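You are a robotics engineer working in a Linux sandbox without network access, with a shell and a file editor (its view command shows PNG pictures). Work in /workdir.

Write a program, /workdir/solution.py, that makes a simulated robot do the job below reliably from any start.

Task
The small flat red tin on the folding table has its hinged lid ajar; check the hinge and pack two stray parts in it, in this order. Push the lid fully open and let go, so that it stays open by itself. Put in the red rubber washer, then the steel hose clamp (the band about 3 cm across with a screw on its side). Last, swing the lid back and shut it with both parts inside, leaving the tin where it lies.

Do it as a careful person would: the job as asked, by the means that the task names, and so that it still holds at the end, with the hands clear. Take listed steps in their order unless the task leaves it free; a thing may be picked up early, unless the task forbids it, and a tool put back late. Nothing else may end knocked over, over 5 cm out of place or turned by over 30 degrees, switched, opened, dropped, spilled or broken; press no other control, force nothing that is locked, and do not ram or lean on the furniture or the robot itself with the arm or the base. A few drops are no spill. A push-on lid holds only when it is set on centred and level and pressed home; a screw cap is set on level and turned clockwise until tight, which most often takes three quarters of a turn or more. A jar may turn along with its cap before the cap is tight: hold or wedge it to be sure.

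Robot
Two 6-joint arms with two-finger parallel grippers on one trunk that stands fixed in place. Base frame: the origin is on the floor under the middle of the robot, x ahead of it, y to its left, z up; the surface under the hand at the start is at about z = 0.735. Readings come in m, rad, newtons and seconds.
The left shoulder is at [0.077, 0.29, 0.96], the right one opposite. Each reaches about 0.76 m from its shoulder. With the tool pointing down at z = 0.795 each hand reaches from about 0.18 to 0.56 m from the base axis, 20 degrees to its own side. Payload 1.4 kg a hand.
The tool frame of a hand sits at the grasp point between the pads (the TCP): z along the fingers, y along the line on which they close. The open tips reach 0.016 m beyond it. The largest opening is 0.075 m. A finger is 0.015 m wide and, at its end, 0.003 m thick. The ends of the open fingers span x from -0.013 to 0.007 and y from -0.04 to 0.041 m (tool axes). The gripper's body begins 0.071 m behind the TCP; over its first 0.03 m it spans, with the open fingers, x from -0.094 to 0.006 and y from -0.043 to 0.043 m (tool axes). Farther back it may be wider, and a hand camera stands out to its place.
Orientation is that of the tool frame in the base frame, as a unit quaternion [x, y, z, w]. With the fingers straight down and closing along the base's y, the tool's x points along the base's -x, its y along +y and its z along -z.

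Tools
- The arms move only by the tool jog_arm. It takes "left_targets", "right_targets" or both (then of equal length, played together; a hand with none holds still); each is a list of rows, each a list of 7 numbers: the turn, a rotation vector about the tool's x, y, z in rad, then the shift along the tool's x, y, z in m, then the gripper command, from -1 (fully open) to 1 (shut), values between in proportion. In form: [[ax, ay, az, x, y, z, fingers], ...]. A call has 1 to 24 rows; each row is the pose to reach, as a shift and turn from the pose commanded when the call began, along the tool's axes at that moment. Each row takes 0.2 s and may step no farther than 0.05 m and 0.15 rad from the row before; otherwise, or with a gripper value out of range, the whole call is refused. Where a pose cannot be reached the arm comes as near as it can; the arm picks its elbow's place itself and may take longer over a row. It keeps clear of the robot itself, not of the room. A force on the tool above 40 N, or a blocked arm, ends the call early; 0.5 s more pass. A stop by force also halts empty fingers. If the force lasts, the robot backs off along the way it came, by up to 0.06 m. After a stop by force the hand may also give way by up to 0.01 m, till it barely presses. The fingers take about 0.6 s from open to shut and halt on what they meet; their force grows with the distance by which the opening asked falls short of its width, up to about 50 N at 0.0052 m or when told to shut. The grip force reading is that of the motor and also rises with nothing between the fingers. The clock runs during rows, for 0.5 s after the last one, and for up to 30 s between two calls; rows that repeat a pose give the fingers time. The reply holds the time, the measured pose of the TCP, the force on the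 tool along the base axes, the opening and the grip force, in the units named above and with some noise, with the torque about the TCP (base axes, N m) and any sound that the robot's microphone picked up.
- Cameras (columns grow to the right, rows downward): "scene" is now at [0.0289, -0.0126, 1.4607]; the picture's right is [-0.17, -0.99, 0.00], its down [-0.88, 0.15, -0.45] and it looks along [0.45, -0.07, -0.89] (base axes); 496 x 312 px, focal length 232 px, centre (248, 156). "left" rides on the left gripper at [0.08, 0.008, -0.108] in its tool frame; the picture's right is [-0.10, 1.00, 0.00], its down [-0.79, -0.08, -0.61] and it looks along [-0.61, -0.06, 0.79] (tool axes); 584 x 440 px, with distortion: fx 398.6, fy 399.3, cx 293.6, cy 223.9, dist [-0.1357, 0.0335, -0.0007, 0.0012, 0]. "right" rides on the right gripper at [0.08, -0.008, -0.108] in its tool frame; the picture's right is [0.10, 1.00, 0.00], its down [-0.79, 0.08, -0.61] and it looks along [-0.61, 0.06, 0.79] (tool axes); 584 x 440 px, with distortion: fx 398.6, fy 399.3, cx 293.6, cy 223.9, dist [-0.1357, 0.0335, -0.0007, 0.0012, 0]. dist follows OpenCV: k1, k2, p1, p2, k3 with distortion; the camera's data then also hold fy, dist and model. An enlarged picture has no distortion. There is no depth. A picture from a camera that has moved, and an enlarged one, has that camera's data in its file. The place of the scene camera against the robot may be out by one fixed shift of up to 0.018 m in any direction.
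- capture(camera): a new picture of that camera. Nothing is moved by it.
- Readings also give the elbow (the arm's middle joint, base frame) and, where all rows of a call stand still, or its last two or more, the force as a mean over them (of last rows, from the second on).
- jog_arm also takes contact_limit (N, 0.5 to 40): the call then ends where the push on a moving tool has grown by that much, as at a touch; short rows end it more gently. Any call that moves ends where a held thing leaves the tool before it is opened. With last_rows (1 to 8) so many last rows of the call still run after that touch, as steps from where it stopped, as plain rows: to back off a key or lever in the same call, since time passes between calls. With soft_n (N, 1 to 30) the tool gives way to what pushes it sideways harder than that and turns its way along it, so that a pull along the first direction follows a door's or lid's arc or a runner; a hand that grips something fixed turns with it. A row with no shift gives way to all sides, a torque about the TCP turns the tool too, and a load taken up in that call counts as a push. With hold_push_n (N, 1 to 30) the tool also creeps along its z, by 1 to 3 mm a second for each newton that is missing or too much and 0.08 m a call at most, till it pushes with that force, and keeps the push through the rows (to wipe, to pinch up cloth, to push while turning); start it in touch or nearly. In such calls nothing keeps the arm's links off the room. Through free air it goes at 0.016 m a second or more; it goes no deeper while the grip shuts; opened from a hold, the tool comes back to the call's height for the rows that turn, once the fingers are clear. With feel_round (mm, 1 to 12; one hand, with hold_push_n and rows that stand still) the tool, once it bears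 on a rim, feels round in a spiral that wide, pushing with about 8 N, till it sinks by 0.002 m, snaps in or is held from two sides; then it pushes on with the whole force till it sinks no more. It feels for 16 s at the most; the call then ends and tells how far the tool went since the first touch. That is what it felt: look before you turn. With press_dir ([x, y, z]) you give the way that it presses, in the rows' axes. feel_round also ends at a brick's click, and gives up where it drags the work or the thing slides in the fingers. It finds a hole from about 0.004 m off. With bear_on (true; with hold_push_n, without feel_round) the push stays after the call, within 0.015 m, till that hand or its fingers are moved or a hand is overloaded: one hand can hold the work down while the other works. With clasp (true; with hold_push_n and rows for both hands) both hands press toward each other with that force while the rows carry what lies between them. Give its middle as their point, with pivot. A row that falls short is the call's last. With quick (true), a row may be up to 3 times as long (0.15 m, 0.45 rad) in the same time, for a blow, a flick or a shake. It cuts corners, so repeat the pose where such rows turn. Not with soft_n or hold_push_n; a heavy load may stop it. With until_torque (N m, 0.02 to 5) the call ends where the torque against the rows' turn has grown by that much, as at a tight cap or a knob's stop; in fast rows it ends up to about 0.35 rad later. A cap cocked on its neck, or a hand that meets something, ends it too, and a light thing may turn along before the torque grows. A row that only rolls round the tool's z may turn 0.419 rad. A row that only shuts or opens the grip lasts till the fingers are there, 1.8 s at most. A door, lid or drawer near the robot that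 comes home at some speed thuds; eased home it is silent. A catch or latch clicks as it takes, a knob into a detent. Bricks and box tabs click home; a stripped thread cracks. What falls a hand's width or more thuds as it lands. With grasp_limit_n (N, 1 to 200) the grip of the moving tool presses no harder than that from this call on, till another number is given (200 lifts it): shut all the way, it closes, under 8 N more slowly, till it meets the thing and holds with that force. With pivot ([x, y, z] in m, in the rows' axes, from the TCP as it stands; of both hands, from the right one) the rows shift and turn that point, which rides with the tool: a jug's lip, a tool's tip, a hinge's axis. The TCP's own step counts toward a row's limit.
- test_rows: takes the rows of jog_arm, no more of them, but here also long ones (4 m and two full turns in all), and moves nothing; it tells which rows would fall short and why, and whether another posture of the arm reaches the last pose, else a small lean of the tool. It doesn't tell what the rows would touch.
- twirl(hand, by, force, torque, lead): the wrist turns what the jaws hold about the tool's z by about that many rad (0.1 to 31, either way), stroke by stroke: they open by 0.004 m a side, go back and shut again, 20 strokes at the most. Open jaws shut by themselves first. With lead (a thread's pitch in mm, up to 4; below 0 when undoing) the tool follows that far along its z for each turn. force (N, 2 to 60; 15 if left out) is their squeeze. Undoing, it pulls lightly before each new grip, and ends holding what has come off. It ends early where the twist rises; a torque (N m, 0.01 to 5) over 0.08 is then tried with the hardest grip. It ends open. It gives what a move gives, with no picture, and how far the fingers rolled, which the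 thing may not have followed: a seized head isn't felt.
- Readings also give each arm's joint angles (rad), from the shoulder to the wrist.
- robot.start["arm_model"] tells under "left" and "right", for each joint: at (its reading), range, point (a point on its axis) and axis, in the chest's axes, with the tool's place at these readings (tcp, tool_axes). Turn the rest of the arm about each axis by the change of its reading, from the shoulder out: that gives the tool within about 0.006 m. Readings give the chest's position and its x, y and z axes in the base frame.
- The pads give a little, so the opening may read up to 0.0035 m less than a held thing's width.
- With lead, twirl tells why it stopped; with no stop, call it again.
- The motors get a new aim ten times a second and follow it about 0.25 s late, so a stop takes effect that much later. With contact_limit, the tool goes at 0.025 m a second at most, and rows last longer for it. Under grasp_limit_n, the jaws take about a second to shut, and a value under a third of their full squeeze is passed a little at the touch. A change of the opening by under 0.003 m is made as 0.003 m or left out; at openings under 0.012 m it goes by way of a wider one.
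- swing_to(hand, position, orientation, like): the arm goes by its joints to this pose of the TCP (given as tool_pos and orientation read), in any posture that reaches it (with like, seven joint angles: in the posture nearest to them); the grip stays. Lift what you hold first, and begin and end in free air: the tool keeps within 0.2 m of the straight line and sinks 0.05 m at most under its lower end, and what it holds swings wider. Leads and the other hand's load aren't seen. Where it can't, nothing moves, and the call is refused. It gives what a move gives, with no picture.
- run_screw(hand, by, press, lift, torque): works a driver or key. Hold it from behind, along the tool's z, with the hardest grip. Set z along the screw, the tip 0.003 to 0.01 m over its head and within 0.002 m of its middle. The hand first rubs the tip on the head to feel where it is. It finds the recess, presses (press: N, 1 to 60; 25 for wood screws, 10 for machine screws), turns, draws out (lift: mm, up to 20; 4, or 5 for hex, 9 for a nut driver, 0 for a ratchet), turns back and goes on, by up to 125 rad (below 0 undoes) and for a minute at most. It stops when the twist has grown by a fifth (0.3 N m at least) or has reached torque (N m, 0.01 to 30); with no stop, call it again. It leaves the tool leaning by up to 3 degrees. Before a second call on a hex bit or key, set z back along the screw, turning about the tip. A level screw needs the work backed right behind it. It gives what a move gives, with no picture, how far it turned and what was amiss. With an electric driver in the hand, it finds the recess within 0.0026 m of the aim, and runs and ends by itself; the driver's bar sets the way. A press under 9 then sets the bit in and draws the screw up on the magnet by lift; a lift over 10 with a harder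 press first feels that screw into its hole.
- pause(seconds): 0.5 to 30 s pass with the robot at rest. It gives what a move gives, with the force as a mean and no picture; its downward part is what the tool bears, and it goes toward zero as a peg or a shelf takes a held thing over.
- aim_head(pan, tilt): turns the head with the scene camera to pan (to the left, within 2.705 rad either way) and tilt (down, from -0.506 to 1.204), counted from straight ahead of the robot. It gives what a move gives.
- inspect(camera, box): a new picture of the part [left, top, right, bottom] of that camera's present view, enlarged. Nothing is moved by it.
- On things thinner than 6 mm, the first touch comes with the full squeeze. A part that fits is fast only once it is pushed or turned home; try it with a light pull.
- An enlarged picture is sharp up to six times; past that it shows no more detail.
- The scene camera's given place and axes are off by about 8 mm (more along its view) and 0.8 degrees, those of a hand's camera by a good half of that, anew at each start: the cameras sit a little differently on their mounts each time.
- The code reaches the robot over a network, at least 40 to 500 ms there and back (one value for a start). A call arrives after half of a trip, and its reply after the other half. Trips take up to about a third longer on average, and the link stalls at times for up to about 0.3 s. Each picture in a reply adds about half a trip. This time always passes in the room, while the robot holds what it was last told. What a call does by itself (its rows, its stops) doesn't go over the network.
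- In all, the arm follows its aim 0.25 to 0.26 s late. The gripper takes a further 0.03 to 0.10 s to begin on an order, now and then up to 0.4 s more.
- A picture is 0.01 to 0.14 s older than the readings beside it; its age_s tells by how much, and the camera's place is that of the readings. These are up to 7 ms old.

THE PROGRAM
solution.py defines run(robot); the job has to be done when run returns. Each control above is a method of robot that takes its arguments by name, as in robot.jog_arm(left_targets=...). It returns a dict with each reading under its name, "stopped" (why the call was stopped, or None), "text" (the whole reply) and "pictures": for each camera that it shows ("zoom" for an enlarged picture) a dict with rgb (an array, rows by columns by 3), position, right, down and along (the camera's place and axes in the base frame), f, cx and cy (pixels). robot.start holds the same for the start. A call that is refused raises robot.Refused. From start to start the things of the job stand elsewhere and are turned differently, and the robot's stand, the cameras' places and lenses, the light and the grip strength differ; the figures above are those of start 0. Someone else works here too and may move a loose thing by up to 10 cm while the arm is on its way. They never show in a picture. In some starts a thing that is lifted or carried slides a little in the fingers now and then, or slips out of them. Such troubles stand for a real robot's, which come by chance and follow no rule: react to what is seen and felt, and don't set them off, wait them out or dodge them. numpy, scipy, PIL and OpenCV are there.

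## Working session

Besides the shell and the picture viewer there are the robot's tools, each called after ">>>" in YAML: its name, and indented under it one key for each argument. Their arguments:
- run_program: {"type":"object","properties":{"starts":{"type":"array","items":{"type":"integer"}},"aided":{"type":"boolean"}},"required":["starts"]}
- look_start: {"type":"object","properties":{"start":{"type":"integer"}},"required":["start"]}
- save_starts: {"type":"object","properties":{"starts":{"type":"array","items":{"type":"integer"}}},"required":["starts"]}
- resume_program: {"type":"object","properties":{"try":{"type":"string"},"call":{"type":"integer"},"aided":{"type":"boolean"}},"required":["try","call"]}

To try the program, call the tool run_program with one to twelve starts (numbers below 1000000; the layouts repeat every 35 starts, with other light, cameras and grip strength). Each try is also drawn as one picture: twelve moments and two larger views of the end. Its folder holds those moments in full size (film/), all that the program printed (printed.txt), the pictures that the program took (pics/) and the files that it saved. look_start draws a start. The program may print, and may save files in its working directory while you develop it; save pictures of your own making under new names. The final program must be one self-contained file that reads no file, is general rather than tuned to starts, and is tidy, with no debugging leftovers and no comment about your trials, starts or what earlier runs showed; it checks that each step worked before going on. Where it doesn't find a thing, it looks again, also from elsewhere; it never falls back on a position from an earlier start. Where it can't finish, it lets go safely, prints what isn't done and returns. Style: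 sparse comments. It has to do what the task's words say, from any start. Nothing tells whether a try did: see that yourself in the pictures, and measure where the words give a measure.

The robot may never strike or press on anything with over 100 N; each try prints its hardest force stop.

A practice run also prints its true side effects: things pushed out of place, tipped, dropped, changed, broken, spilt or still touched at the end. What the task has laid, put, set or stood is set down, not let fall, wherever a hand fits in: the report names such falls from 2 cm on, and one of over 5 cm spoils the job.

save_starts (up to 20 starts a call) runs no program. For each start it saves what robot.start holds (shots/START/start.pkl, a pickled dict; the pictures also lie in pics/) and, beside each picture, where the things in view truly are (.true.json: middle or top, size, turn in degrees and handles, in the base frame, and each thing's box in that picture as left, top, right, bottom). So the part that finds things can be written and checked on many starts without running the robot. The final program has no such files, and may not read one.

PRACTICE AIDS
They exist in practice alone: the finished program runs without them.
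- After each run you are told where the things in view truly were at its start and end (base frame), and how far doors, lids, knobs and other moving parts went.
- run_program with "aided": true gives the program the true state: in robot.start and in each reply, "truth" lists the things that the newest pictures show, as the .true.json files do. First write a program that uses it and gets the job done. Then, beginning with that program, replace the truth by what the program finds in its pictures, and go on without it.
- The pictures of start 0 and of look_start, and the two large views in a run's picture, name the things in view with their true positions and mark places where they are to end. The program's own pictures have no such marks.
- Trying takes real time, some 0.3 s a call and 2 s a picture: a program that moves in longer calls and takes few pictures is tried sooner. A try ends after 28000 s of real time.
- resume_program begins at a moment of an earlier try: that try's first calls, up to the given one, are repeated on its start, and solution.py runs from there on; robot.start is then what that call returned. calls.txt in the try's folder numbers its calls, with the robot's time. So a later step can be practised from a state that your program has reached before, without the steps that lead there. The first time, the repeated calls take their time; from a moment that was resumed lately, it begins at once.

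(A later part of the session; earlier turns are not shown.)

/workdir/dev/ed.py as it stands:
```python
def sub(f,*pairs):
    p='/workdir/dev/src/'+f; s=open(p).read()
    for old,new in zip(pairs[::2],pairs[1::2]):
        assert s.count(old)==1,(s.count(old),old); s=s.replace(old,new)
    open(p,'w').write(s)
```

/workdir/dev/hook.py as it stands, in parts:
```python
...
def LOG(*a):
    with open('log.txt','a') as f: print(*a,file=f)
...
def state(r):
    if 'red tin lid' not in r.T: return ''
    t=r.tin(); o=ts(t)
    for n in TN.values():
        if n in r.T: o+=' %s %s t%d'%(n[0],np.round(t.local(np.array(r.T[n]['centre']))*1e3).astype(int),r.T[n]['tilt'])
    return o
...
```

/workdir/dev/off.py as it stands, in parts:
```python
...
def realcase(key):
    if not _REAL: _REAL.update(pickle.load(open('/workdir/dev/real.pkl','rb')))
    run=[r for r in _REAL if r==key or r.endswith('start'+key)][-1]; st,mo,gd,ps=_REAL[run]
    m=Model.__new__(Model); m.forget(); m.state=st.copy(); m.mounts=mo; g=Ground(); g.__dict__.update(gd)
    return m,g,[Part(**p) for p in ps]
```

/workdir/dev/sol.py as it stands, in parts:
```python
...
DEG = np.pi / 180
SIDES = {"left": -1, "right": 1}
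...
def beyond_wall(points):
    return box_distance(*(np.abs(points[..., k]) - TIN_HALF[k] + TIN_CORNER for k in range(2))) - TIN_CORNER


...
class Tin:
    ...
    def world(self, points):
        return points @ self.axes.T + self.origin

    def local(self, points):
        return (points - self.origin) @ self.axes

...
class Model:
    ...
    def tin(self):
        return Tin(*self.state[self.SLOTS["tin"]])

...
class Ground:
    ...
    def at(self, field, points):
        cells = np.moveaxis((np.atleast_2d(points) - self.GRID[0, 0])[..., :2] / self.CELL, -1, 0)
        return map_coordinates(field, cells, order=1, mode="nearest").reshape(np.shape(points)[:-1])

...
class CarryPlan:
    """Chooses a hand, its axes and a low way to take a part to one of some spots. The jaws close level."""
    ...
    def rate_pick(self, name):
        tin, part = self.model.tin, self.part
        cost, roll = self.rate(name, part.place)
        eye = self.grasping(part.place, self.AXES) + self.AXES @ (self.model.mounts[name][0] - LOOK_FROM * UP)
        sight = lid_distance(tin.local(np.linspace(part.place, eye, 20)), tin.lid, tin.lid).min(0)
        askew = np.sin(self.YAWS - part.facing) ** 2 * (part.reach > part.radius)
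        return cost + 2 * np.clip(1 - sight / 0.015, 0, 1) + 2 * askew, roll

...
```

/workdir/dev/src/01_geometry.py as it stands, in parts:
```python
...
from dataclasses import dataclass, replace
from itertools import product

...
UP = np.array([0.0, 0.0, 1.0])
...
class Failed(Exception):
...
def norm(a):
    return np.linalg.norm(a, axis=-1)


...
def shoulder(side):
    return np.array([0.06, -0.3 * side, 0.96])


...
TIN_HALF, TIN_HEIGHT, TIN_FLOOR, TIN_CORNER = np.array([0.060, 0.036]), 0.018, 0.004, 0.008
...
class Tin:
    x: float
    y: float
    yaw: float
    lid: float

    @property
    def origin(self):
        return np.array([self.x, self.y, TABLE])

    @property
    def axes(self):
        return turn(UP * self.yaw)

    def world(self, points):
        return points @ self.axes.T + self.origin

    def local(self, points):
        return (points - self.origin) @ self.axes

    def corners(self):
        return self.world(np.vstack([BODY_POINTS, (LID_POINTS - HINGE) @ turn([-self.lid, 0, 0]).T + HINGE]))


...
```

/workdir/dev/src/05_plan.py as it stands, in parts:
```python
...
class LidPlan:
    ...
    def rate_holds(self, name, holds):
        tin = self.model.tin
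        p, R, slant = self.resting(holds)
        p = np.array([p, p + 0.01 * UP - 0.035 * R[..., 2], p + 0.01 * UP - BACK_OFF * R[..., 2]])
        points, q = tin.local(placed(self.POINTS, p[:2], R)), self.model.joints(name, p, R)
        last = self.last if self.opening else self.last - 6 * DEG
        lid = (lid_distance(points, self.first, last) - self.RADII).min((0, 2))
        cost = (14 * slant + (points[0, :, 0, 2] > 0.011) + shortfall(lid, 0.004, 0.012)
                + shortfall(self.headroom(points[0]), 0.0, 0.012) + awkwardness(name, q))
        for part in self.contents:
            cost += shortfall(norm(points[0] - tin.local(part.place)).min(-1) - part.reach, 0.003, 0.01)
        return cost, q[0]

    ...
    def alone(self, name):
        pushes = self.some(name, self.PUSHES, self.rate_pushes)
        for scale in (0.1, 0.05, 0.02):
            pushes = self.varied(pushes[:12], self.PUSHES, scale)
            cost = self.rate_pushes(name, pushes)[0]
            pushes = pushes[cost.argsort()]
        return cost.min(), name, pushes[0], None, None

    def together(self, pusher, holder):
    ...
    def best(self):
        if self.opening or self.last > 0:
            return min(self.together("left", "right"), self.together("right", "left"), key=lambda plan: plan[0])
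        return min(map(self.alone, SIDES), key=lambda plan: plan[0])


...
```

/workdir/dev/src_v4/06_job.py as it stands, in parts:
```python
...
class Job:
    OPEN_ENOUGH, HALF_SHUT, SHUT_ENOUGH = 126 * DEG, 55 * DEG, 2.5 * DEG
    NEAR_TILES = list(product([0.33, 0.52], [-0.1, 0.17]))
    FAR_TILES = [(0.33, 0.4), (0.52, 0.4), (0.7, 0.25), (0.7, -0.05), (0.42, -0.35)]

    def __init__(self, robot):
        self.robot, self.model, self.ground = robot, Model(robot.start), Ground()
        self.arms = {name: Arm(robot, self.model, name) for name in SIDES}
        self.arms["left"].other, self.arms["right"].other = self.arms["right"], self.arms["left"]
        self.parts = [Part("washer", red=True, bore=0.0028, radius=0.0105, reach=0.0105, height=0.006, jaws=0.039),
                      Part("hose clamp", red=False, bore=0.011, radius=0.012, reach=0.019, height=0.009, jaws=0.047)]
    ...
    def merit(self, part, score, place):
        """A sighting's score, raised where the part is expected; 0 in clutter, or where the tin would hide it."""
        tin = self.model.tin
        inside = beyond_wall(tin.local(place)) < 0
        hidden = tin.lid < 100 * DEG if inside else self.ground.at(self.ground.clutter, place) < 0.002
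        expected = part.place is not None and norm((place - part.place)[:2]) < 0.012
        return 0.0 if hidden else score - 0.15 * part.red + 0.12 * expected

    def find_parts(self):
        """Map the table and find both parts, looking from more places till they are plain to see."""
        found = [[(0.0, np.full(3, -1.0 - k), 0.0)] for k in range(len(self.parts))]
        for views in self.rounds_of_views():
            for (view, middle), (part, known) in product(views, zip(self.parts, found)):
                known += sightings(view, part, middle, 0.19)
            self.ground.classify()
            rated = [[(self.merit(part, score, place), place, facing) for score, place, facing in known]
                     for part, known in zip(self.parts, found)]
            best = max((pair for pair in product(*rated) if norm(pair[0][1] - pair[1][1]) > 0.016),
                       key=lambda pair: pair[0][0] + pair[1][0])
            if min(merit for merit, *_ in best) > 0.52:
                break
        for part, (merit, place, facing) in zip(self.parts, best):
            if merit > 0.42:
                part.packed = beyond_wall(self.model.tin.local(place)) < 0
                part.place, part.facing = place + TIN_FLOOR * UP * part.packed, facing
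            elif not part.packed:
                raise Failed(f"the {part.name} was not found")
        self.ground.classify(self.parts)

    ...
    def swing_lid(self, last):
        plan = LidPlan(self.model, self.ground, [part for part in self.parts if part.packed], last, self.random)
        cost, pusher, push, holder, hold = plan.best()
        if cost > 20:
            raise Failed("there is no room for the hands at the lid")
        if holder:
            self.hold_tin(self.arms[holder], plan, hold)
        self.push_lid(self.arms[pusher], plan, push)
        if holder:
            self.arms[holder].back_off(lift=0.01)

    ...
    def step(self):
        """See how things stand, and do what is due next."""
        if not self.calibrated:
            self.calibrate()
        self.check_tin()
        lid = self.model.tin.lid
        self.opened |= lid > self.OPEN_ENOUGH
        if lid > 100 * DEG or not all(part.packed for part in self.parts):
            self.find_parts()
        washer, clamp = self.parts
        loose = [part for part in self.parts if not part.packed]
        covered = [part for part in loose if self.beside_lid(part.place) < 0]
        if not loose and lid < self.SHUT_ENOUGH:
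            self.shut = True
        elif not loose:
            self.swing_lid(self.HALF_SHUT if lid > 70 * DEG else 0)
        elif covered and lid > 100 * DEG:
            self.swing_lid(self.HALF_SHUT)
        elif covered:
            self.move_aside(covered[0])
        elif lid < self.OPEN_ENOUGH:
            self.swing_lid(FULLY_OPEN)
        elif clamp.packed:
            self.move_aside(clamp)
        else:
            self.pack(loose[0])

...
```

```bash
cd /workdir; grep -e '>>' runs/02[2-5]_*/log.txt | sed -e 's/runs.//' -e 's/.log.txt//' | cut -c1-130; echo; for r in runs/02[2-5]_*; do grep -A14 -m1 'lidplan.*->130' $r/log.txt | grep -m1 '^check' | sed 's/.*TRUE//' | awk '{printf "%s ", $6}'; done; echo; grep -h 'press .* 4.5' runs/02[2-5]_*/log.txt | cut -c1-36 | tr '\n' ' '
```

```text
023_start27:  >> tin moved [ 2.   2.  -2.1] call 49 ['go_in', 'glide', 'follow', 'follow', 'jog']
023_start27:  >> tin moved [ 3.   2.  -2.9] call 54 ['swing_lid', 'push_lid', 'follow', 'follow', 'jog']
023_start9:  >> tin moved [ 0.  -2.   1.8] call 80 ['pack', 'carry', 'g', 'set_opening', 'jog']
024_start16:  >> tin moved [ 5.  -2.   0.6] call 89 ['pack', 'carry', 'g', 'set_opening', 'jog']
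024_start36:  >> tin moved [ 1.   3.  -2.3] call 93 ['go_in', 'glide', 'follow', 'follow', 'jog']
024_start36:  >> tin moved [  1.   30.  -20.2] call 98 ['swing_lid', 'push_lid', 'follow', 'follow', 'jog']
024_start36:  >> tin moved [ 8.  -8.  -0.2] call 127 ['line_up', 'travel', 'follow', 'follow', 'jog']
024_start36:  >> tin moved [-2.   2.   0.7] call 128 ['retreat', 'travel', 'follow', 'follow', 'jog']
024_start36:  >> tin moved [-5.   4.  -1.3] call 129 ['back_off', 'glide', 'follow', 'follow', 'jog']
024_start36:  >> tin moved [ 3. -4.  0.] call 150 ['line_up', 'travel', 'follow', 'follow', 'jog']
024_start36:  >> tin moved [ 0.   3.  -1.8] call 190 ['pack', 'carry', 'g', 'set_opening', 'jog']
024_start36:  >> tin moved [-2. -2.  0.] call 259 ['back_off', 'glide', 'follow', 'follow', 'jog']
024_start38:  >> tin moved [2. 1. 0.] call 160 ['g', 'press', 'follow', 'follow', 'jog']
025_start25:  >> tin moved [ 0.  -2.   1.1] call 61 ['back_off', 'glide', 'follow', 'follow', 'jog']
025_start26:  >> tin moved [ 19.  -10.    2.9] call 41 ['go_in', 'glide', 'follow', 'follow', 'jog']
025_start26:  >> tin moved [ 2.  -1.   1.1] call 42 ['settle', 'glide', 'follow', 'follow', 'jog']
025_start26:  >> tin moved [2.  0.  0.6] call 47 ['g', 'press', 'follow', 'follow', 'jog']
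025_start26:  >> tin moved [-32.  36.  -4.] call 49 ['back_off', 'glide', 'follow', 'follow', 'jog']
025_start73:  >> tin moved [1.  4.  2.3] call 85 ['swing_lid', 'push_lid', 'follow', 'follow', 'jog']
025_start73:  >> holder moved [ -8.2  13.1 -16.3] call 85

130.0) 130.0) 130.0) 130.0) 130.0) 130.0) 130.0) 130.0) 130.0) 130.0) 130.0) 130.0) 130.0) 130.0) 130.0) 44.4) 130.0) 130.0) 130.0) 130.0) 130.0) 130.0) 130.0) 130.0) -0.0) 130.0) 130.0) 130.0) 130.0) 
  press left 4.5 [ 0.1  0.6 -1.2] (0   press right 4.5 [-1.5 -0.5 -1.7] (   press left 4.5 [-0.7 -0.6 -0.4] (0   press left 4.5 [-0.5  1.  -0.9] (0   press left 4.5 [-1.3 -1.  -1.9] (0   press right 4.5 [-0.9  0.  -0.8] (   press left 4.5 [0.4 0.3 0.3] (0.36   press right 4.5 [ 0.4 -1.3 -1.2] (   press left 4.5 [-0.7 -0.8 -1.6] (0   press right 4.5 [-1.5  1.2 -0.9] (   press right 4.5 [-0.5 -2.  -1.1] (   press right 4.5 [-1.9 -0.1 -1.6] (   press left 4.5 [ 0.3  0.3 -0.9] (0   press right 4.5 [ 0.9 -0.4 -0.2] (   press left 4.5 [-1.5  0.5 -2. ] (0   press right 4.5 [-2.4  0.2 -1. ] (   press left 4.5 [-1.5 -0.6 -2.4] (0   press right 4.5 [-0.  -1.2 -0.7] (   press right 4.5 [-0.9 -0.1 -0.3] (   press right 4.5 [-0.8 -0.6 -1.3] (   press left 4.5 [-1.2  1.3 -1.3] (0   press left 4.5 [-0.9  1.6 -1.5] (0   press left 4.5 [-0.8  1.1 -2.3] (0   press right 4.5 [ 0.2 -0.   0.3] (   press left 4.5 [-1.1  1.4 -2.6] (0   press right 4.5 [-1.7 -0.2 -1.5] (   press left 4.5 [ 1.8  1.8 -1.8] (0   press right 4.5 [-1.6 -0.8 -2.3] (   press left 4.5 [ 0.1  0.6 -3.2] (0   press right 4.5 [-0.8  0.  -1. ] (   press right 4.5 [ 1.1 -0.9 -1.5] (   press right 4.5 [-0.6 -0.4 -1.3] (   press right 4.5 [-2.2  0.  -2.4] (   press right 4.5 [ 0.5  0.6 -1.4] (   press right 4.5 [ 1.4  0.4 -1.4] (   press right 4.5 [ 0.1 -2.1 -2. ] (   press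 left 4.5 [-0.6 -0.7 -0.4] (0   press right 4.5 [-1.  -0.2 -0.1] (   press left 4.5 [ 2.1 -0.2 -0.5] (0   press left 4.5 [-2.4  1.7 -2.5] (0   press left 4.5 [-1.5  0.2 -1.5] (0   press right 4.5 [-0.8  0.1 -1.1] (   press left 4.5 [ 0.   0.7 -1. ] (0   press left 4.5 [-0.3 -0.1 -0.7] (0   press left 4.5 [-0.6 -0.5 -2.5] (0   press right 4.5 [ 1.1 -0.1 -1.2] (   press right 4.5 [ 0.1  1.4 -1.5] (   press left 4.5 [-0.2  0.3 -1.5] (0   press left 4.5 [ 0.1 -2.9  0.4] (0   press right 4.5 [-0.  -0.6  0.3] (   press right 4.5 [-1.2 -1.6 -0.5] (   press left 4.5 [-0.9  0.9 -1.6] (0   press left 4.5 [ 2.3 -4.4 10.9] (0   press left 4.5 [-0.8  1.4 -0.6] (0   press right 4.5 [-0.5 -1.2 -1.2] (   press left 4.5 [-0.2  0.7 -2. ] (0   press right 4.5 [ 1.1 -0.9 -0.2] (   press right 4.5 [ 0.3  0.5 -1.9] (   press right 4.5 [-0.3 -0.8 -1.7] (   press left 4.5 [-0.8  0.4 -1.3] (0 
```

```bash
cd /workdir/dev; export OMP_NUM_THREADS=1; grep -h 'found washer' ../runs/02[2-5]_*/log.txt | sed -e 's/.*washer[ a-z]*\[([0-9.]*, \([0-9.]*\),.*/\1/' | grep -v found | sort -n | head -8 | tr '\n' ' '; cat > t17.py <<'EOF'
from off import *
# feasibility of picking the clamp round the open tin
for key in sys.argv[1:]:
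    m,g,ps=realcase(key); m.state[45]=130*DEG; tin=m.tin; w,c=ps; w.place=tin.world(np.array([-0.024,0,0.004]))
    print(key,'%.3f %.3f %.0f'%(tin.x,tin.y,tin.yaw/DEG))
    for y in np.arange(0.135,-0.08,-0.02):
        o='%4d '%(y*1e3)
        for x in np.arange(-0.135,0.14,0.02):
            c.place=tin.world(np.array([x,y,0])); L=tin.local(c.place)
            cov=max(abs(x)-0.09,abs(y-0.072)-0.036)<0
            if beyond_wall(L)<0.015: o+='   #'; continue
            if g.at(g.clutter,c.place)<0.012: o+='   ~'; continue
            if cov: o+='   c'; continue
            P=CarryPlan(m,g,c,[w]); o+='%4d'%min(min(P.rate_pick(n)[0].min() for n in SIDES),99)
        print(o,flush=True)
EOF
(python t17.py 73 14 > o1.txt & python t17.py 18 11 > o2.txt; wait); cat o1.txt o2.txt
```

```text
0.73 0.73 0.73 0.73 0.73 0.74 0.74 0.74 73 0.377 -0.084 -5
 135    0   0   0   0   0   0   0   0   0   0   0   1   1   2
 115    0   0   0   0   0   1   1   1   1   1   0   0   0   0
  95    0   0   0   c   c   c   c   c   c   c   c   c   0   0
  75    0   0   1   c   c   c   c   c   c   c   c   c   0   1
  54    0   0   1   c   c   c   c   c   c   c   c   c   1   ~
  34    1   0   0   4   #   #   #   #   #   #   #   6  12   ~
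  14    1   0   0   #   #   #   #   #   #   #   #   7  13   ~
  -5    1   0   0   #   #   #   #   #   #   #   #  10  12   ~
 -25    0   0   0   5   #   #   #   #   #   #   #  11   ~   ~
 -45    0   0   0   6   #   #   #   #   #   #   #   ~   ~   ~
 -65    1   0   2  10  11   ~   ~   ~   ~   ~   ~   ~   ~   ~
14 0.395 -0.045 199
 135    ~   ~   ~   ~   ~   ~   ~   ~   ~   ~   ~   ~   ~   ~
 115    ~   ~   ~   ~   ~   ~   ~   ~   ~   ~   ~   ~   ~   ~
  95    ~   ~   ~   ~   ~   ~   ~   ~   ~   ~   ~   ~   ~   ~
  75    ~   ~   ~   ~   c   c   c   c   c   ~   ~   ~   ~  11
  54    ~   ~   ~   c   c   c   c   c   c   c   c   c  11  13
  34    ~   ~   ~  12   #   #   #   #   #   #   #   9   1   0
  14    7   2   1   6   #   #   #   #   #   #   #   3   0   0
  -5    0   0   0   0   #   #   #   #   #   #   #   0   0   0
 -25    0   0   0   #   #   #   #   #   #   #   #   0   0   0
 -45    1   0   0   0   #   #   #   #   #   #   #   0   0   0
 -65    ~   1   0   0   1   1   1   1   1   0   0   0   0   0
18 0.495 -0.018 292
 135    0   1   ~   ~   ~  12  13  22  20  19   ~   ~   ~   ~
 115    0   0   ~   ~   ~  12  16  14  15  22   ~   ~   ~   ~
  95    0   0   1   c   c   c   c   c   c   c   c   ~   ~   ~
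  75    0   0   1   c   c   c   c   c   c   c   c   c  19   ~
  54    0   0   1   c   c   c   c   c   c   c   c   c  18   ~
  34    0   0   0   2   #   #   #   #   #   #   #  12  12   ~
  14    0   0   0   2   #   #   #   #   #   #   #  11  11   ~
  -5    0   0   0   2   #   #   #   #   #   #   #   9   ~   ~
 -25    0   0   0   1   #   #   #   #   #   #   #  11   ~   ~
 -45    0   0   0   0   #   #   #   #   #   #   #  11   ~   ~
 -65    0   0   0   0   0   0   0   0   0   3   4  13   ~   ~
11 0.364 0.030 314
 135    0   0   0   0   0   0   0   0   0   0   0   0   0   1
 115    0   0   0   0   0   1   1   2   2   2   2   0   0   0
  95    0   0   0   c   c   c   c   c   c   c   c   c   0   0
  75    0   0   0   c   c   c   c   c   c   c   c   c   0   0
  54    0   0   0   c   c   c   c   c   c   c   c   c   0   0
  34    0   0   0   2   #   #   #   #   #   #   #   1   0   1
  14    2   7   0   #   #   #   #   #   #   #   #   1   0   2
  -5   11  11   0   1   #   #   #   #   #   #   #   1   1   2
 -25   10   2   0   0   #   #   #   #   #   #   #   2   2  12
 -45    9   1   0   0   #   #   #   #   #   #   #   2  12   ~
 -65    2   1   0   0   0   0   0   0   0   1   2  10   ~   ~
```

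```bash
cd /workdir/dev; export OMP_NUM_THREADS=1; cat > e1.py <<'EOF'
from ed import sub
sub('05_plan.py','cost = (14 * slant','cost = (12 * slant','''        if self.opening or self.last > 0:
            return min(self.together("left", "right"), self.together("right", "left"), key=lambda plan: plan[0])
        return min(map(self.alone, SIDES), key=lambda plan: plan[0])
''','''        """The cost, the pushing hand and its push, the holding hand and its hold. Shutting from half way needs no hold."""
        plans = []
        for _ in range(3):
            plans += [self.together(*hands) if self.last else self.alone(hands[0]) for hands in permutations(SIDES)]
            plans.sort(key=lambda plan: plan[0])
            if plans[0][0] < 4:
                break
        return plans[0]
''')
sub('01_geometry.py','from itertools import product','from itertools import permutations, product')
sub('06_job.py','''        if cost > 20:
            raise Failed("there is no room''','''        if cost > 13:
            raise Failed("there is no room''',
'''        """A sighting's score, raised where the part is expected; 0 in clutter, or where the tin would hide it."""
''','''        """A sighting's score, by how near it is to the part's last place; 0 out of reach, in clutter or under the lid."""
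''','''        expected = part.place is not None and norm((place - part.place)[:2]) < 0.012
        return 0.0 if hidden else score - 0.15 * part.red + 0.12 * expected
''','''        if hidden or min(norm((place - shoulder(side))[:2]) for side in SIDES.values()) > 0.63:
            return 0.0
        moved = 0.05 if part.place is None else norm((place - part.place)[:2])
        return score - 0.13 * part.red + np.interp(moved, [0.011, 0.013, 0.12, 0.15], [0.12, 0, 0, -0.08])
''','''            if min(merit for merit, *_ in best) > 0.52:
                break
        for part, (merit, place, facing) in zip(self.parts, best):
            if merit > 0.42:
                part.packed = beyond_wall(self.model.tin.local(place)) < 0
                part.place, part.facing = place + TIN_FLOOR * UP * part.packed, facing
            elif not part.packed:
                raise Failed(f"the {part.name} was not found")
''','''            if all(merit > self.PLAIN or part.packed and tin.lid < 100 * DEG for part, (merit, *_) in zip(self.parts, best)):
                break
        for part, (merit, place, facing) in zip(self.parts, best):
            if merit < self.PLAIN and tin.lid > 100 * DEG and part.place is not None and not part.packed:
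                # It has vanished since the last look, so the next place to look is under the open lid.
                part.place = tin.world(np.array([0, TIN_HALF[1] + 0.025, 0]))
            elif merit > 0.42:
                part.packed = beyond_wall(tin.local(place)) < 0
                part.place, part.facing = place + TIN_FLOOR * UP * part.packed, facing
            elif not part.packed:
                raise Failed(f"the {part.name} was not found")
''','''        found = [[(0.0, np.full(3, -1.0 - k), 0.0)] for k in range(len(self.parts))]
''','''        tin, found = self.model.tin, [[(0.0, np.full(3, -1.0 - k), 0.0)] for k in range(len(self.parts))]
''','''    NEAR_TILES =''','''    PLAIN = 0.555
    NEAR_TILES =''')
EOF
python e1.py; python build.py hook.py; grep -n 'def find_parts' -A32 src/06_job.py
```

```text
143:    def find_parts(self):
144-        """Map the table and find both parts, looking from more places till they are plain to see."""
145-        tin, found = self.model.tin, [[(0.0, np.full(3, -1.0 - k), 0.0)] for k in range(len(self.parts))]
146-        for views in self.rounds_of_views():
147-            for (view, middle), (part, known) in product(views, zip(self.parts, found)):
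148-                known += sightings(view, part, middle, 0.19)
149-            self.ground.classify()
150-            rated = [[(self.merit(part, score, place), place, facing) for score, place, facing in known]
151-                     for part, known in zip(self.parts, found)]
152-            best = max((pair for pair in product(*rated) if norm(pair[0][1] - pair[1][1]) > 0.016),
153-                       key=lambda pair: pair[0][0] + pair[1][0])
154-            if all(merit > self.PLAIN or part.packed and tin.lid < 100 * DEG for part, (merit, *_) in zip(self.parts, best)):
155-                break
156-        for part, (merit, place, facing) in zip(self.parts, best):
157-            if merit < self.PLAIN and tin.lid > 100 * DEG and part.place is not None and not part.packed:
158-                # It has vanished since the last look, so the next place to look is under the open lid.
159-                part.place = tin.world(np.array([0, TIN_HALF[1] + 0.025, 0]))
160-            elif merit > 0.42:
161-                part.packed = beyond_wall(tin.local(place)) < 0
162-                part.place, part.facing = place + TIN_FLOOR * UP * part.packed, facing
163-            elif not part.packed:
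164-                raise Failed(f"the {part.name} was not found")
165-        self.ground.classify(self.parts)
166-
167-    def look_closely(self, arm, part):
168-        view = self.model.corrected(self.close_up(self.picture(arm.name), part.place, 0.11))
169-        for score, place, _ in sightings(view, part, part.place, 0.02):
170-            if score > 0.35 and norm(place - part.place) < 0.013:
171-                part.place = place
172-                return
173-        raise Failed(f"the {part.name} is not where it was")
174-
175-    # ------------------------------------------------------------ the lid
```

```bash
cd /workdir/dev; export OMP_NUM_THREADS=1; cat > e1.py <<'EOF'
from ed import sub
sub('06_job.py','''            if merit < self.PLAIN and tin.lid > 100 * DEG and part.place is not None and not part.packed:
                # It has vanished since the last look, so the next place to look is under the open lid.
                part.place = tin.world(np.array([0, TIN_HALF[1] + 0.025, 0]))
            elif merit > 0.42:
                part.packed = beyond_wall(tin.local(place)) < 0
                part.place, part.facing = place + TIN_FLOOR * UP * part.packed, facing
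            elif not part.packed:
                raise Failed(f"the {part.name} was not found")
''','''            if merit > (self.PLAIN if part.packed or tin.open else 0.42):
                part.packed = beyond_wall(tin.local(place)) < 0
                part.place, part.facing = place + TIN_FLOOR * UP * part.packed, facing
            elif tin.open and not part.packed:
                # The one place left to look is under the open lid.
                part.place = tin.world(np.array([0, TIN_HALF[1] + 0.025, 0]))
            elif not part.packed:
                raise Failed(f"the {part.name} was not found")
''','part.packed and tin.lid < 100 * DEG for','part.packed and not tin.open for','hidden = tin.lid < 100 * DEG if inside','hidden = not tin.open if inside',
'''        lid = self.model.tin.lid
        self.opened |= lid > self.OPEN_ENOUGH
        if lid > 100 * DEG or not''','''        tin = self.model.tin
        self.opened |= tin.lid > self.OPEN_ENOUGH
        if tin.open or not''','not loose and lid < self','not loose and tin.lid < self','if lid > 70 * DEG','if tin.lid > 70 * DEG','covered and lid > 100 * DEG:','covered and tin.open:','elif lid < self.OPEN','elif tin.lid < self.OPEN')
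sub('01_geometry.py','''    def world(self, points):''','''    @property
    def open(self):
        return self.lid > 100 * DEG

    def world(self, points):''')
EOF
python e1.py; cat > force.py <<'EOF'
_fp=Job.find_parts
def fp(s):
    first=s.parts[0].place is None
    if first: s.PLAIN=2
    try: _fp(s)
    finally: s.PLAIN=Job.PLAIN
Job.find_parts=fp
_s2=sightings
def sightings(view,part,middle,half):
    o=_s2(view,part,middle,half)
    if half>0.1 and view.camera!='scene': LOG('  hand view',view.camera,part.name,[(round(float(a),2),np.round(b[:2],3).tolist()) for a,b,c in o[:3]])
    return o
EOF
python build.py hook.py force.py; grep -h 'found hose clamp packed' ../runs/02[2-5]_*/log.txt | sed -e 's/.*packed \[([0-9.]*, \([0-9.]*\),.*/\1/' | sort -n | head -12 | tr '\n' ' '
```

```text
0.75 0.76 0.77 0.78 0.79 0.79 0.79 0.8 0.8 0.8 0.8 0.81 
```

>>> run_program:
  starts: [26,61,96,73,108,59,20,21]
  aided: true

```text
start 26: the program ran to its end; ended at 407 s after 190 calls; force stops 0; side effects: none; picture: runs/026_start26/film.png
truly, at the start (base frame, m): red tin lid middle [0.376, -0.123, 0.781], turned to 45.0 degrees (shut 0.0, open 130.0); new washer middle [0.355, 0.113, 0.738], turned -166.0 degrees; hose clamp tin middle [0.375, -0.134, 0.744], turned -5.0 degrees; hose clamp middle [0.295, -0.002, 0.739], turned 109.0 degrees; rubber stopper middle [0.363, -0.249, 0.746], turned 0.0 degrees; rubber eraser block middle [0.365, -0.216, 0.747], turned -10.0 degrees; square key middle [0.386, -0.234, 0.742], turned -101.0 degrees; steel coupler middle [0.402, -0.252, 0.744], turned 0.0 degrees; dark nut middle [0.398, -0.233, 0.741], turned 0.0 degrees; brass slug middle [0.414, -0.235, 0.741], turned 0.0 degrees; rubber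 washer middle [0.43, -0.25, 0.74], turned 0.0 degrees; carpenter pencil middle [0.429, -0.225, 0.741], turned -18.0 degrees; green cap middle [0.374, -0.369, 0.744], turned 0.0 degrees; large socket middle [0.449, -0.251, 0.748], turned 0.0 degrees; flux brush middle [0.427, -0.195, 0.741], turned 3.0 degrees; pocket screwdriver middle [0.433, -0.357, 0.744], turned -4.0 degrees
truly, at the end (base frame, m): red tin lid middle [0.38, -0.131, 0.755], turned to -0.0 degrees (shut 0.0, open 130.0); new washer middle [0.354, -0.128, 0.742], turned 175.0 degrees; hose clamp tin middle [0.38, -0.131, 0.744], turned -5.0 degrees; hose clamp middle [0.404, -0.131, 0.743], turned 105.0 degrees; left tool box latch middle [0.307, -0.535, 0.924], turned to 84.0 degrees (shut 0.0, open 100.0); green cap middle [0.374, -0.369, 0.744], turned 0.0 degrees; parts dish middle [0.422, -0.515, 0.83], turned 1.0 degrees; rubber stopper middle [0.363, -0.249, 0.746], turned 0.0 degrees; pocket screwdriver middle [0.433, -0.357, 0.744], turned -4.0 degrees; steel coupler middle [0.402, -0.252, 0.744], turned 0.0 degrees; rubber eraser block middle [0.365, -0.216, 0.747], turned -10.0 degrees; cotter pin middle [0.439, -0.53, 0.822], turned 13.0 degrees; square key middle [0.386, -0.234, 0.742], turned -101.0 degrees; steel ferrule middle [0.445, -0.346, 0.742], turned 0.0 degrees; dark nut middle [0.398, -0.233, 0.741], turned 0.0 degrees; steel spacer middle [0.447, -0.375, 0.741], turned 0.0 degrees
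truly, parts that move: red tin lid turns from 0 (shut) to 130 (open) degrees: 45 at the start, -0 to 130 on the way, -0 at the end; left tool box latch turns from 0 (shut) to 100 (open) degrees: 84 at the start, 84 to 84 on the way, 84 at the end; large roller wheel turns from 0 (shut) to 360 (open) degrees: 0.7 at the start, 0.7 to 0.7 on the way, 0.7 at the end
Done: both parts are in the tin and its lid is shut.
t 407 cpu 108 calls 191

start 61: the program ran to its end; ended at 658 s after 313 calls; force stops 0; side effects: none; picture: runs/026_start61/film.png
truly, at the start (base frame, m): red tin lid middle [0.376, -0.123, 0.781], turned to 45.0 degrees (shut 0.0, open 130.0); new washer middle [0.355, 0.113, 0.738], turned -166.0 degrees; hose clamp tin middle [0.375, -0.134, 0.744], turned -5.0 degrees; hose clamp middle [0.295, -0.002, 0.739], turned 109.0 degrees; rubber eraser block middle [0.365, -0.216, 0.747], turned -10.0 degrees; rubber stopper middle [0.363, -0.249, 0.746], turned 0.0 degrees; square key middle [0.386, -0.234, 0.742], turned -101.0 degrees; dark nut middle [0.398, -0.233, 0.741], turned 0.0 degrees; steel coupler middle [0.402, -0.252, 0.744], turned 0.0 degrees; brass slug middle [0.414, -0.235, 0.741], turned 0.0 degrees; flux brush middle [0.427, -0.195, 0.741], turned 3.0 degrees; carpenter pencil middle [0.429, -0.225, 0.741], turned -18.0 degrees; rubber washer middle [0.43, -0.25, 0.74], turned 0.0 degrees; large socket middle [0.449, -0.251, 0.748], turned 0.0 degrees; flapper chain middle [0.465, 0.038, 0.738], turned -90.0 degrees; green cap middle [0.374, -0.369, 0.744], turned 0.0 degrees
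truly, at the end (base frame, m): red tin lid middle [0.379, -0.13, 0.755], turned to -0.0 degrees (shut 0.0, open 130.0); new washer middle [0.359, -0.125, 0.742], turned 175.0 degrees; hose clamp tin middle [0.379, -0.13, 0.744], turned -3.0 degrees; hose clamp middle [0.4, -0.136, 0.743], turned 67.0 degrees; green cap middle [0.374, -0.369, 0.744], turned 0.0 degrees; parts dish middle [0.422, -0.515, 0.83], turned 1.0 degrees; rubber stopper middle [0.363, -0.249, 0.746], turned 0.0 degrees; pocket screwdriver middle [0.433, -0.357, 0.744], turned -4.0 degrees; steel coupler middle [0.402, -0.252, 0.744], turned 0.0 degrees; rubber eraser block middle [0.365, -0.216, 0.747], turned -10.0 degrees; cotter pin middle [0.439, -0.53, 0.822], turned 13.0 degrees; square key middle [0.386, -0.234, 0.742], turned -101.0 degrees; dark nut middle [0.398, -0.233, 0.741], turned 0.0 degrees; steel ferrule middle [0.445, -0.346, 0.742], turned 0.0 degrees; brass slug middle [0.414, -0.235, 0.741], turned 0.0 degrees; steel spacer middle [0.447, -0.375, 0.741], turned 0.0 degrees
truly, parts that move: red tin lid turns from 0 (shut) to 130 (open) degrees: 45 at the start, -0 to 130 on the way, -0 at the end; left tool box latch turns from 0 (shut) to 100 (open) degrees: 84 at the start, 84 to 84 on the way, 84 at the end; large roller wheel turns from 0 (shut) to 360 (open) degrees: 0.7 at the start, 0.7 to 0.7 on the way, 0.7 at the end
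Backing off: the hose clamp is not where it was
Done: both parts are in the tin and its lid is shut.
t 657 cpu 196 calls 314

start 96: the program ran to its end; ended at 395 s after 191 calls; force stops 0; side effects: none; picture: runs/026_start96/film.png
truly, at the start (base frame, m): red tin lid middle [0.376, -0.123, 0.781], turned to 45.0 degrees (shut 0.0, open 130.0); new washer middle [0.355, 0.113, 0.738], turned -166.0 degrees; hose clamp tin middle [0.375, -0.134, 0.744], turned -5.0 degrees; hose clamp middle [0.295, -0.002, 0.739], turned 109.0 degrees; rubber stopper middle [0.363, -0.249, 0.746], turned 0.0 degrees; rubber eraser block middle [0.365, -0.216, 0.747], turned -10.0 degrees; square key middle [0.386, -0.234, 0.742], turned -101.0 degrees; steel coupler middle [0.402, -0.252, 0.744], turned 0.0 degrees; dark nut middle [0.398, -0.233, 0.741], turned 0.0 degrees; brass slug middle [0.414, -0.235, 0.741], turned 0.0 degrees; left tool box latch middle [0.307, -0.535, 0.924], turned to 84.0 degrees (shut 0.0, open 100.0); carpenter pencil middle [0.429, -0.225, 0.741], turned -18.0 degrees; rubber washer middle [0.43, -0.25, 0.74], turned 0.0 degrees; large socket middle [0.449, -0.251, 0.748], turned 0.0 degrees; flux brush middle [0.427, -0.195, 0.741], turned 3.0 degrees; green cap middle [0.374, -0.369, 0.744], turned 0.0 degrees
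truly, at the end (base frame, m): red tin lid middle [0.379, -0.131, 0.755], turned to -0.0 degrees (shut 0.0, open 130.0); hose clamp tin middle [0.379, -0.131, 0.744], turned -5.0 degrees; left tool box latch middle [0.307, -0.535, 0.924], turned to 84.0 degrees (shut 0.0, open 100.0); screw packet middle [0.419, -0.504, 0.825], turned 4.0 degrees; green cap middle [0.374, -0.369, 0.744], turned 0.0 degrees; parts dish middle [0.422, -0.515, 0.83], turned 1.0 degrees; bright nut middle [0.362, -0.389, 0.741], turned 0.0 degrees; rubber stopper middle [0.363, -0.249, 0.746], turned 0.0 degrees; pocket screwdriver middle [0.433, -0.357, 0.744], turned -4.0 degrees; steel coupler middle [0.402, -0.252, 0.744], turned 0.0 degrees; cotter pin middle [0.439, -0.53, 0.822], turned 13.0 degrees; rubber eraser block middle [0.365, -0.216, 0.747], turned -10.0 degrees; square key middle [0.386, -0.234, 0.742], turned -101.0 degrees; steel ferrule middle [0.445, -0.346, 0.742], turned 0.0 degrees; dark nut middle [0.398, -0.233, 0.741], turned 0.0 degrees; steel spacer middle [0.447, -0.375, 0.741], turned 0.0 degrees
truly, parts that move: red tin lid turns from 0 (shut) to 130 (open) degrees: 45 at the start, -0 to 130 on the way, -0 at the end; left tool box latch turns from 0 (shut) to 100 (open) degrees: 84 at the start, 84 to 84 on the way, 84 at the end; large roller wheel turns from 0 (shut) to 360 (open) degrees: 0.7 at the start, 0.7 to 0.7 on the way, 0.7 at the end
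Done: both parts are in the tin and its lid is shut.
t 394 cpu 111 calls 192

start 73: the program ran to its end; ended at 484 s after 229 calls; force stops 0; side effects: none; picture: runs/026_start73/film.png
truly, at the start (base frame, m): red tin lid middle [0.376, -0.073, 0.781], turned to 45.0 degrees (shut 0.0, open 130.0); new washer middle [0.367, 0.145, 0.738], turned -85.0 degrees; hose clamp tin middle [0.375, -0.084, 0.744], turned -5.0 degrees; hose clamp middle [0.356, -0.006, 0.739], turned 167.0 degrees; pocket screwdriver middle [0.433, -0.307, 0.744], turned -4.0 degrees; green cap middle [0.374, -0.319, 0.744], turned 0.0 degrees; rubber stopper middle [0.363, -0.199, 0.746], turned 0.0 degrees; steel coupler middle [0.402, -0.202, 0.744], turned 0.0 degrees; steel ferrule middle [0.445, -0.296, 0.742], turned 0.0 degrees; large socket middle [0.449, -0.201, 0.748], turned 0.0 degrees; bright nut middle [0.362, -0.339, 0.741], turned 0.0 degrees; rubber washer middle [0.43, -0.2, 0.74], turned 0.0 degrees; square key middle [0.386, -0.184, 0.742], turned -101.0 degrees; dark nut middle [0.398, -0.183, 0.741], turned 0.0 degrees; brass slug middle [0.414, -0.185, 0.741], turned 0.0 degrees; rubber eraser block middle [0.365, -0.166, 0.747], turned -10.0 degrees
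truly, at the end (base frame, m): red tin lid middle [0.375, -0.082, 0.755], turned to -0.0 degrees (shut 0.0, open 130.0); hose clamp tin middle [0.375, -0.082, 0.744], turned -4.0 degrees; left tool box latch middle [0.307, -0.485, 0.924], turned to 84.0 degrees (shut 0.0, open 100.0); screw packet middle [0.419, -0.454, 0.825], turned 4.0 degrees; parts dish middle [0.422, -0.465, 0.83], turned 1.0 degrees; cotter pin middle [0.439, -0.48, 0.822], turned 13.0 degrees; green cap middle [0.374, -0.319, 0.744], turned 0.0 degrees; bagged brass nuts middle [0.428, -0.522, 0.825], turned 1.0 degrees; pocket screwdriver middle [0.433, -0.307, 0.744], turned -4.0 degrees; rubber stopper middle [0.363, -0.199, 0.746], turned 0.0 degrees; steel spacer middle [0.447, -0.325, 0.741], turned 0.0 degrees; steel ferrule middle [0.445, -0.296, 0.742], turned 0.0 degrees; rivet sachet middle [0.537, -0.475, 0.845], turned -98.0 degrees; steel coupler middle [0.402, -0.202, 0.744], turned 0.0 degrees; putty tub lid middle [0.538, -0.471, 0.841], turned 0.0 degrees; rubber eraser block middle [0.365, -0.166, 0.747], turned -10.0 degrees
truly, parts that move: red tin lid turns from 0 (shut) to 130 (open) degrees: 45 at the start, -0 to 130 on the way, -0 at the end; left tool box latch turns from 0 (shut) to 100 (open) degrees: 84 at the start, 84 to 84 on the way, 84 at the end; large roller wheel turns from 0 (shut) to 360 (open) degrees: 0.7 at the start, 0.7 to 0.7 on the way, 0.7 at the end
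Backing off: the hose clamp is not where it was
Done: both parts are in the tin and its lid is shut.
t 484 cpu 118 calls 230

start 108: the program ran to its end; ended at 447 s after 212 calls; force stops 0; side effects: none; picture: runs/026_start108/film.png
truly, at the start (base frame, m): red tin lid middle [0.376, -0.073, 0.781], turned to 45.0 degrees (shut 0.0, open 130.0); new washer middle [0.367, 0.145, 0.738], turned -85.0 degrees; hose clamp tin middle [0.375, -0.084, 0.744], turned -5.0 degrees; hose clamp middle [0.356, -0.006, 0.739], turned 167.0 degrees; flapper chain middle [0.465, 0.088, 0.738], turned -90.0 degrees; rubber stopper middle [0.363, -0.199, 0.746], turned 0.0 degrees; rubber eraser block middle [0.365, -0.166, 0.747], turned -10.0 degrees; steel coupler middle [0.402, -0.202, 0.744], turned 0.0 degrees; square key middle [0.386, -0.184, 0.742], turned -101.0 degrees; dark nut middle [0.398, -0.183, 0.741], turned 0.0 degrees; brass slug middle [0.414, -0.185, 0.741], turned 0.0 degrees; green cap middle [0.374, -0.319, 0.744], turned 0.0 degrees; rubber washer middle [0.43, -0.2, 0.74], turned 0.0 degrees; large socket middle [0.449, -0.201, 0.748], turned 0.0 degrees; carpenter pencil middle [0.429, -0.175, 0.741], turned -18.0 degrees; pocket screwdriver middle [0.433, -0.307, 0.744], turned -4.0 degrees
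truly, at the end (base frame, m): red tin lid middle [0.377, -0.082, 0.755], turned to -0.0 degrees (shut 0.0, open 130.0); hose clamp tin middle [0.377, -0.082, 0.744], turned -3.0 degrees; left tool box latch middle [0.307, -0.485, 0.924], turned to 84.0 degrees (shut 0.0, open 100.0); screw packet middle [0.419, -0.454, 0.825], turned 4.0 degrees; parts dish middle [0.422, -0.465, 0.83], turned 1.0 degrees; cotter pin middle [0.439, -0.48, 0.822], turned 13.0 degrees; bright nut middle [0.362, -0.339, 0.741], turned 0.0 degrees; green cap middle [0.374, -0.319, 0.744], turned 0.0 degrees; bagged brass nuts middle [0.428, -0.522, 0.825], turned 1.0 degrees; pocket screwdriver middle [0.433, -0.307, 0.744], turned -4.0 degrees; rubber stopper middle [0.363, -0.199, 0.746], turned 0.0 degrees; steel spacer middle [0.447, -0.325, 0.741], turned 0.0 degrees; steel ferrule middle [0.445, -0.296, 0.742], turned 0.0 degrees; steel coupler middle [0.402, -0.202, 0.744], turned 0.0 degrees; rivet sachet middle [0.537, -0.475, 0.845], turned -98.0 degrees; putty tub lid middle [0.538, -0.471, 0.841], turned 0.0 degrees
truly, parts that move: red tin lid turns from 0 (shut) to 130 (open) degrees: 45 at the start, -0 to 130 on the way, -0 at the end; large roller wheel turns from 0 (shut) to 360 (open) degrees: 0.7 at the start, 0.7 to 0.7 on the way, 0.7 at the end; left tool box latch turns from 0 (shut) to 100 (open) degrees: 84 at the start, 84 to 84 on the way, 84 at the end
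Done: both parts are in the tin and its lid is shut.
t 447 cpu 114 calls 213

start 59: the program ran to its end; ended at 448 s after 188 calls; force stops 0; side effects: none; picture: runs/026_start59/film.png
truly, at the start (base frame, m): red tin lid middle [0.376, -0.023, 0.781], turned to 45.0 degrees (shut 0.0, open 130.0); new washer middle [0.29, 0.217, 0.738], turned 129.0 degrees; hose clamp tin middle [0.375, -0.034, 0.744], turned -5.0 degrees; hose clamp middle [0.452, 0.222, 0.739], turned 3.0 degrees; rubber eraser block middle [0.365, -0.116, 0.747], turned -10.0 degrees; rubber stopper middle [0.363, -0.149, 0.746], turned 0.0 degrees; square key middle [0.386, -0.134, 0.742], turned -101.0 degrees; dark nut middle [0.398, -0.133, 0.741], turned 0.0 degrees; steel coupler middle [0.402, -0.152, 0.744], turned 0.0 degrees; brass slug middle [0.414, -0.135, 0.741], turned 0.0 degrees; carpenter pencil middle [0.429, -0.125, 0.741], turned -18.0 degrees; flux brush middle [0.427, -0.095, 0.741], turned 3.0 degrees; rubber washer middle [0.43, -0.15, 0.74], turned 0.0 degrees; flapper chain middle [0.465, 0.138, 0.738], turned -90.0 degrees; large socket middle [0.449, -0.151, 0.748], turned 0.0 degrees; green cap middle [0.374, -0.269, 0.744], turned 0.0 degrees
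truly, at the end (base frame, m): red tin lid middle [0.377, -0.033, 0.755], turned to -0.0 degrees (shut 0.0, open 130.0); hose clamp tin middle [0.377, -0.033, 0.744], turned -4.0 degrees; left tool box latch middle [0.307, -0.435, 0.924], turned to 84.0 degrees (shut 0.0, open 100.0); screw packet middle [0.419, -0.404, 0.825], turned 4.0 degrees; parts dish middle [0.422, -0.415, 0.83], turned 1.0 degrees; cotter pin middle [0.439, -0.43, 0.822], turned 13.0 degrees; bagged brass nuts middle [0.428, -0.472, 0.825], turned 1.0 degrees; torch tip box middle [0.423, -0.407, 0.778], turned 0.0 degrees; green cap middle [0.374, -0.269, 0.744], turned 0.0 degrees; bagged slip washers middle [0.422, -0.531, 0.826], turned 6.0 degrees; rivet sachet middle [0.537, -0.425, 0.845], turned -98.0 degrees; putty tub lid middle [0.538, -0.421, 0.841], turned 0.0 degrees; pocket screwdriver middle [0.433, -0.257, 0.744], turned -4.0 degrees; sealant can cap middle [0.53, -0.527, 0.908], turned 0.0 degrees; fittings box middle [0.42, -0.5, 0.775], turned 0.0 degrees; steel spacer middle [0.447, -0.275, 0.741], turned 0.0 degrees
truly, parts that move: red tin lid turns from 0 (shut) to 130 (open) degrees: 45 at the start, -0 to 130 on the way, -0 at the end; large roller wheel turns from 0 (shut) to 360 (open) degrees: 0.7 at the start, 0.7 to 0.7 on the way, 0.7 at the end; left tool box latch turns from 0 (shut) to 100 (open) degrees: 84 at the start, 84 to 84 on the way, 84 at the end
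Done: both parts are in the tin and its lid is shut.
t 448 cpu 115 calls 189

start 20: the program ran to its end; ended at 511 s after 215 calls; force stops 0; side effects: none; picture: runs/026_start20/film.png
truly, at the start (base frame, m): red tin lid middle [0.375, -0.05, 0.781], turned to 44.7 degrees (shut 0.0, open 130.0); new washer middle [0.378, 0.034, 0.738], turned 119.0 degrees; hose clamp tin middle [0.376, -0.038, 0.744], turned 177.0 degrees; rubber eraser block middle [0.365, -0.166, 0.747], turned -10.0 degrees; rubber stopper middle [0.363, -0.199, 0.746], turned 0.0 degrees; square key middle [0.386, -0.184, 0.742], turned -101.0 degrees; dark nut middle [0.398, -0.183, 0.741], turned 0.0 degrees; steel coupler middle [0.402, -0.202, 0.744], turned 0.0 degrees; brass slug middle [0.414, -0.185, 0.741], turned 0.0 degrees; flux brush middle [0.427, -0.145, 0.741], turned 3.0 degrees; carpenter pencil middle [0.429, -0.175, 0.741], turned -18.0 degrees; large socket middle [0.449, -0.201, 0.748], turned 0.0 degrees; rubber washer middle [0.43, -0.2, 0.74], turned 0.0 degrees; flapper chain middle [0.465, 0.088, 0.738], turned -90.0 degrees; yellow pencil middle [0.512, -0.141, 0.744], turned -177.0 degrees; pocket screwdriver middle [0.433, -0.307, 0.744], turned -4.0 degrees
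truly, at the end (base frame, m): red tin lid middle [0.376, -0.035, 0.755], turned to -0.0 degrees (shut 0.0, open 130.0); new washer middle [0.353, -0.036, 0.742], turned 106.0 degrees; hose clamp tin middle [0.376, -0.035, 0.744], turned 178.0 degrees; hose clamp middle [0.4, -0.03, 0.743], turned -100.0 degrees; left tool box latch middle [0.307, -0.485, 0.924], turned to 84.0 degrees (shut 0.0, open 100.0); screw packet middle [0.419, -0.454, 0.825], turned 4.0 degrees; parts dish middle [0.422, -0.465, 0.83], turned 1.0 degrees; cotter pin middle [0.439, -0.48, 0.822], turned 13.0 degrees; green cap middle [0.374, -0.319, 0.744], turned 0.0 degrees; bagged brass nuts middle [0.428, -0.522, 0.825], turned 1.0 degrees; pocket screwdriver middle [0.433, -0.307, 0.744], turned -4.0 degrees; rubber stopper middle [0.363, -0.199, 0.746], turned 0.0 degrees; steel spacer middle [0.447, -0.325, 0.741], turned 0.0 degrees; steel ferrule middle [0.445, -0.296, 0.742], turned 0.0 degrees; rivet sachet middle [0.537, -0.475, 0.845], turned -98.0 degrees; steel coupler middle [0.402, -0.202, 0.744], turned 0.0 degrees
truly, parts that move: red tin lid turns from 0 (shut) to 130 (open) degrees: 44.7 at the start, -0 to 130 on the way, -0 at the end; left tool box latch turns from 0 (shut) to 100 (open) degrees: 84 at the start, 84 to 84 on the way, 84 at the end; large roller wheel turns from 0 (shut) to 360 (open) degrees: 0.7 at the start, 0.7 to 0.7 on the way, 0.7 at the end
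Backing off: the right arm did not get through (it fell short)
Backing off: the right arm did not get through (it fell short)
Done: both parts are in the tin and its lid is shut.
t 511 cpu 121 calls 216

start 21: the program ran to its end; ended at 674 s after 283 calls; force stops 0; side effects: none; picture: runs/026_start21/film.png
truly, at the start (base frame, m): red tin lid middle [0.386, -0.005, 0.781], turned to 44.7 degrees (shut 0.0, open 130.0); new washer middle [0.289, -0.021, 0.738], turned 118.0 degrees; hose clamp tin middle [0.385, 0.007, 0.744], turned -178.0 degrees; hose clamp middle [0.43, 0.173, 0.739], turned -48.0 degrees; rubber eraser block middle [0.365, -0.166, 0.747], turned -10.0 degrees; rubber stopper middle [0.363, -0.199, 0.746], turned 0.0 degrees; square key middle [0.386, -0.184, 0.742], turned -101.0 degrees; dark nut middle [0.398, -0.183, 0.741], turned 0.0 degrees; steel coupler middle [0.402, -0.202, 0.744], turned 0.0 degrees; brass slug middle [0.414, -0.185, 0.741], turned 0.0 degrees; flux brush middle [0.427, -0.145, 0.741], turned 3.0 degrees; carpenter pencil middle [0.429, -0.175, 0.741], turned -18.0 degrees; large socket middle [0.449, -0.201, 0.748], turned 0.0 degrees; rubber washer middle [0.43, -0.2, 0.74], turned 0.0 degrees; yellow pencil middle [0.512, -0.141, 0.744], turned -177.0 degrees; pocket screwdriver middle [0.433, -0.307, 0.744], turned -4.0 degrees
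truly, at the end (base frame, m): red tin lid middle [0.386, 0.007, 0.755], turned to -0.0 degrees (shut 0.0, open 130.0); new washer middle [0.362, 0.004, 0.742], turned 133.0 degrees; hose clamp tin middle [0.386, 0.007, 0.744], turned -178.0 degrees; hose clamp middle [0.41, 0.012, 0.743], turned -88.0 degrees; left tool box latch middle [0.307, -0.485, 0.924], turned to 84.0 degrees (shut 0.0, open 100.0); screw packet middle [0.419, -0.454, 0.825], turned 4.0 degrees; parts dish middle [0.422, -0.465, 0.83], turned 1.0 degrees; cotter pin middle [0.439, -0.48, 0.822], turned 13.0 degrees; green cap middle [0.374, -0.319, 0.744], turned 0.0 degrees; bright nut middle [0.362, -0.339, 0.741], turned 0.0 degrees; bagged brass nuts middle [0.428, -0.522, 0.825], turned 1.0 degrees; pocket screwdriver middle [0.433, -0.307, 0.744], turned -4.0 degrees; rubber stopper middle [0.363, -0.199, 0.746], turned 0.0 degrees; steel spacer middle [0.447, -0.325, 0.741], turned 0.0 degrees; steel ferrule middle [0.445, -0.296, 0.742], turned 0.0 degrees; steel coupler middle [0.402, -0.202, 0.744], turned 0.0 degrees
truly, parts that move: red tin lid turns from 0 (shut) to 130 (open) degrees: 44.7 at the start, -0 to 130 on the way, -0 at the end; left tool box latch turns from 0 (shut) to 100 (open) degrees: 84 at the start, 84 to 84 on the way, 84 at the end; large roller wheel turns from 0 (shut) to 360 (open) degrees: 0.7 at the start, 0.7 to 0.7 on the way, 0.7 at the end
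Backing off: the washer is not where it was
Done: both parts are in the tin and its lid is shut.
t 673 cpu 126 calls 284
```

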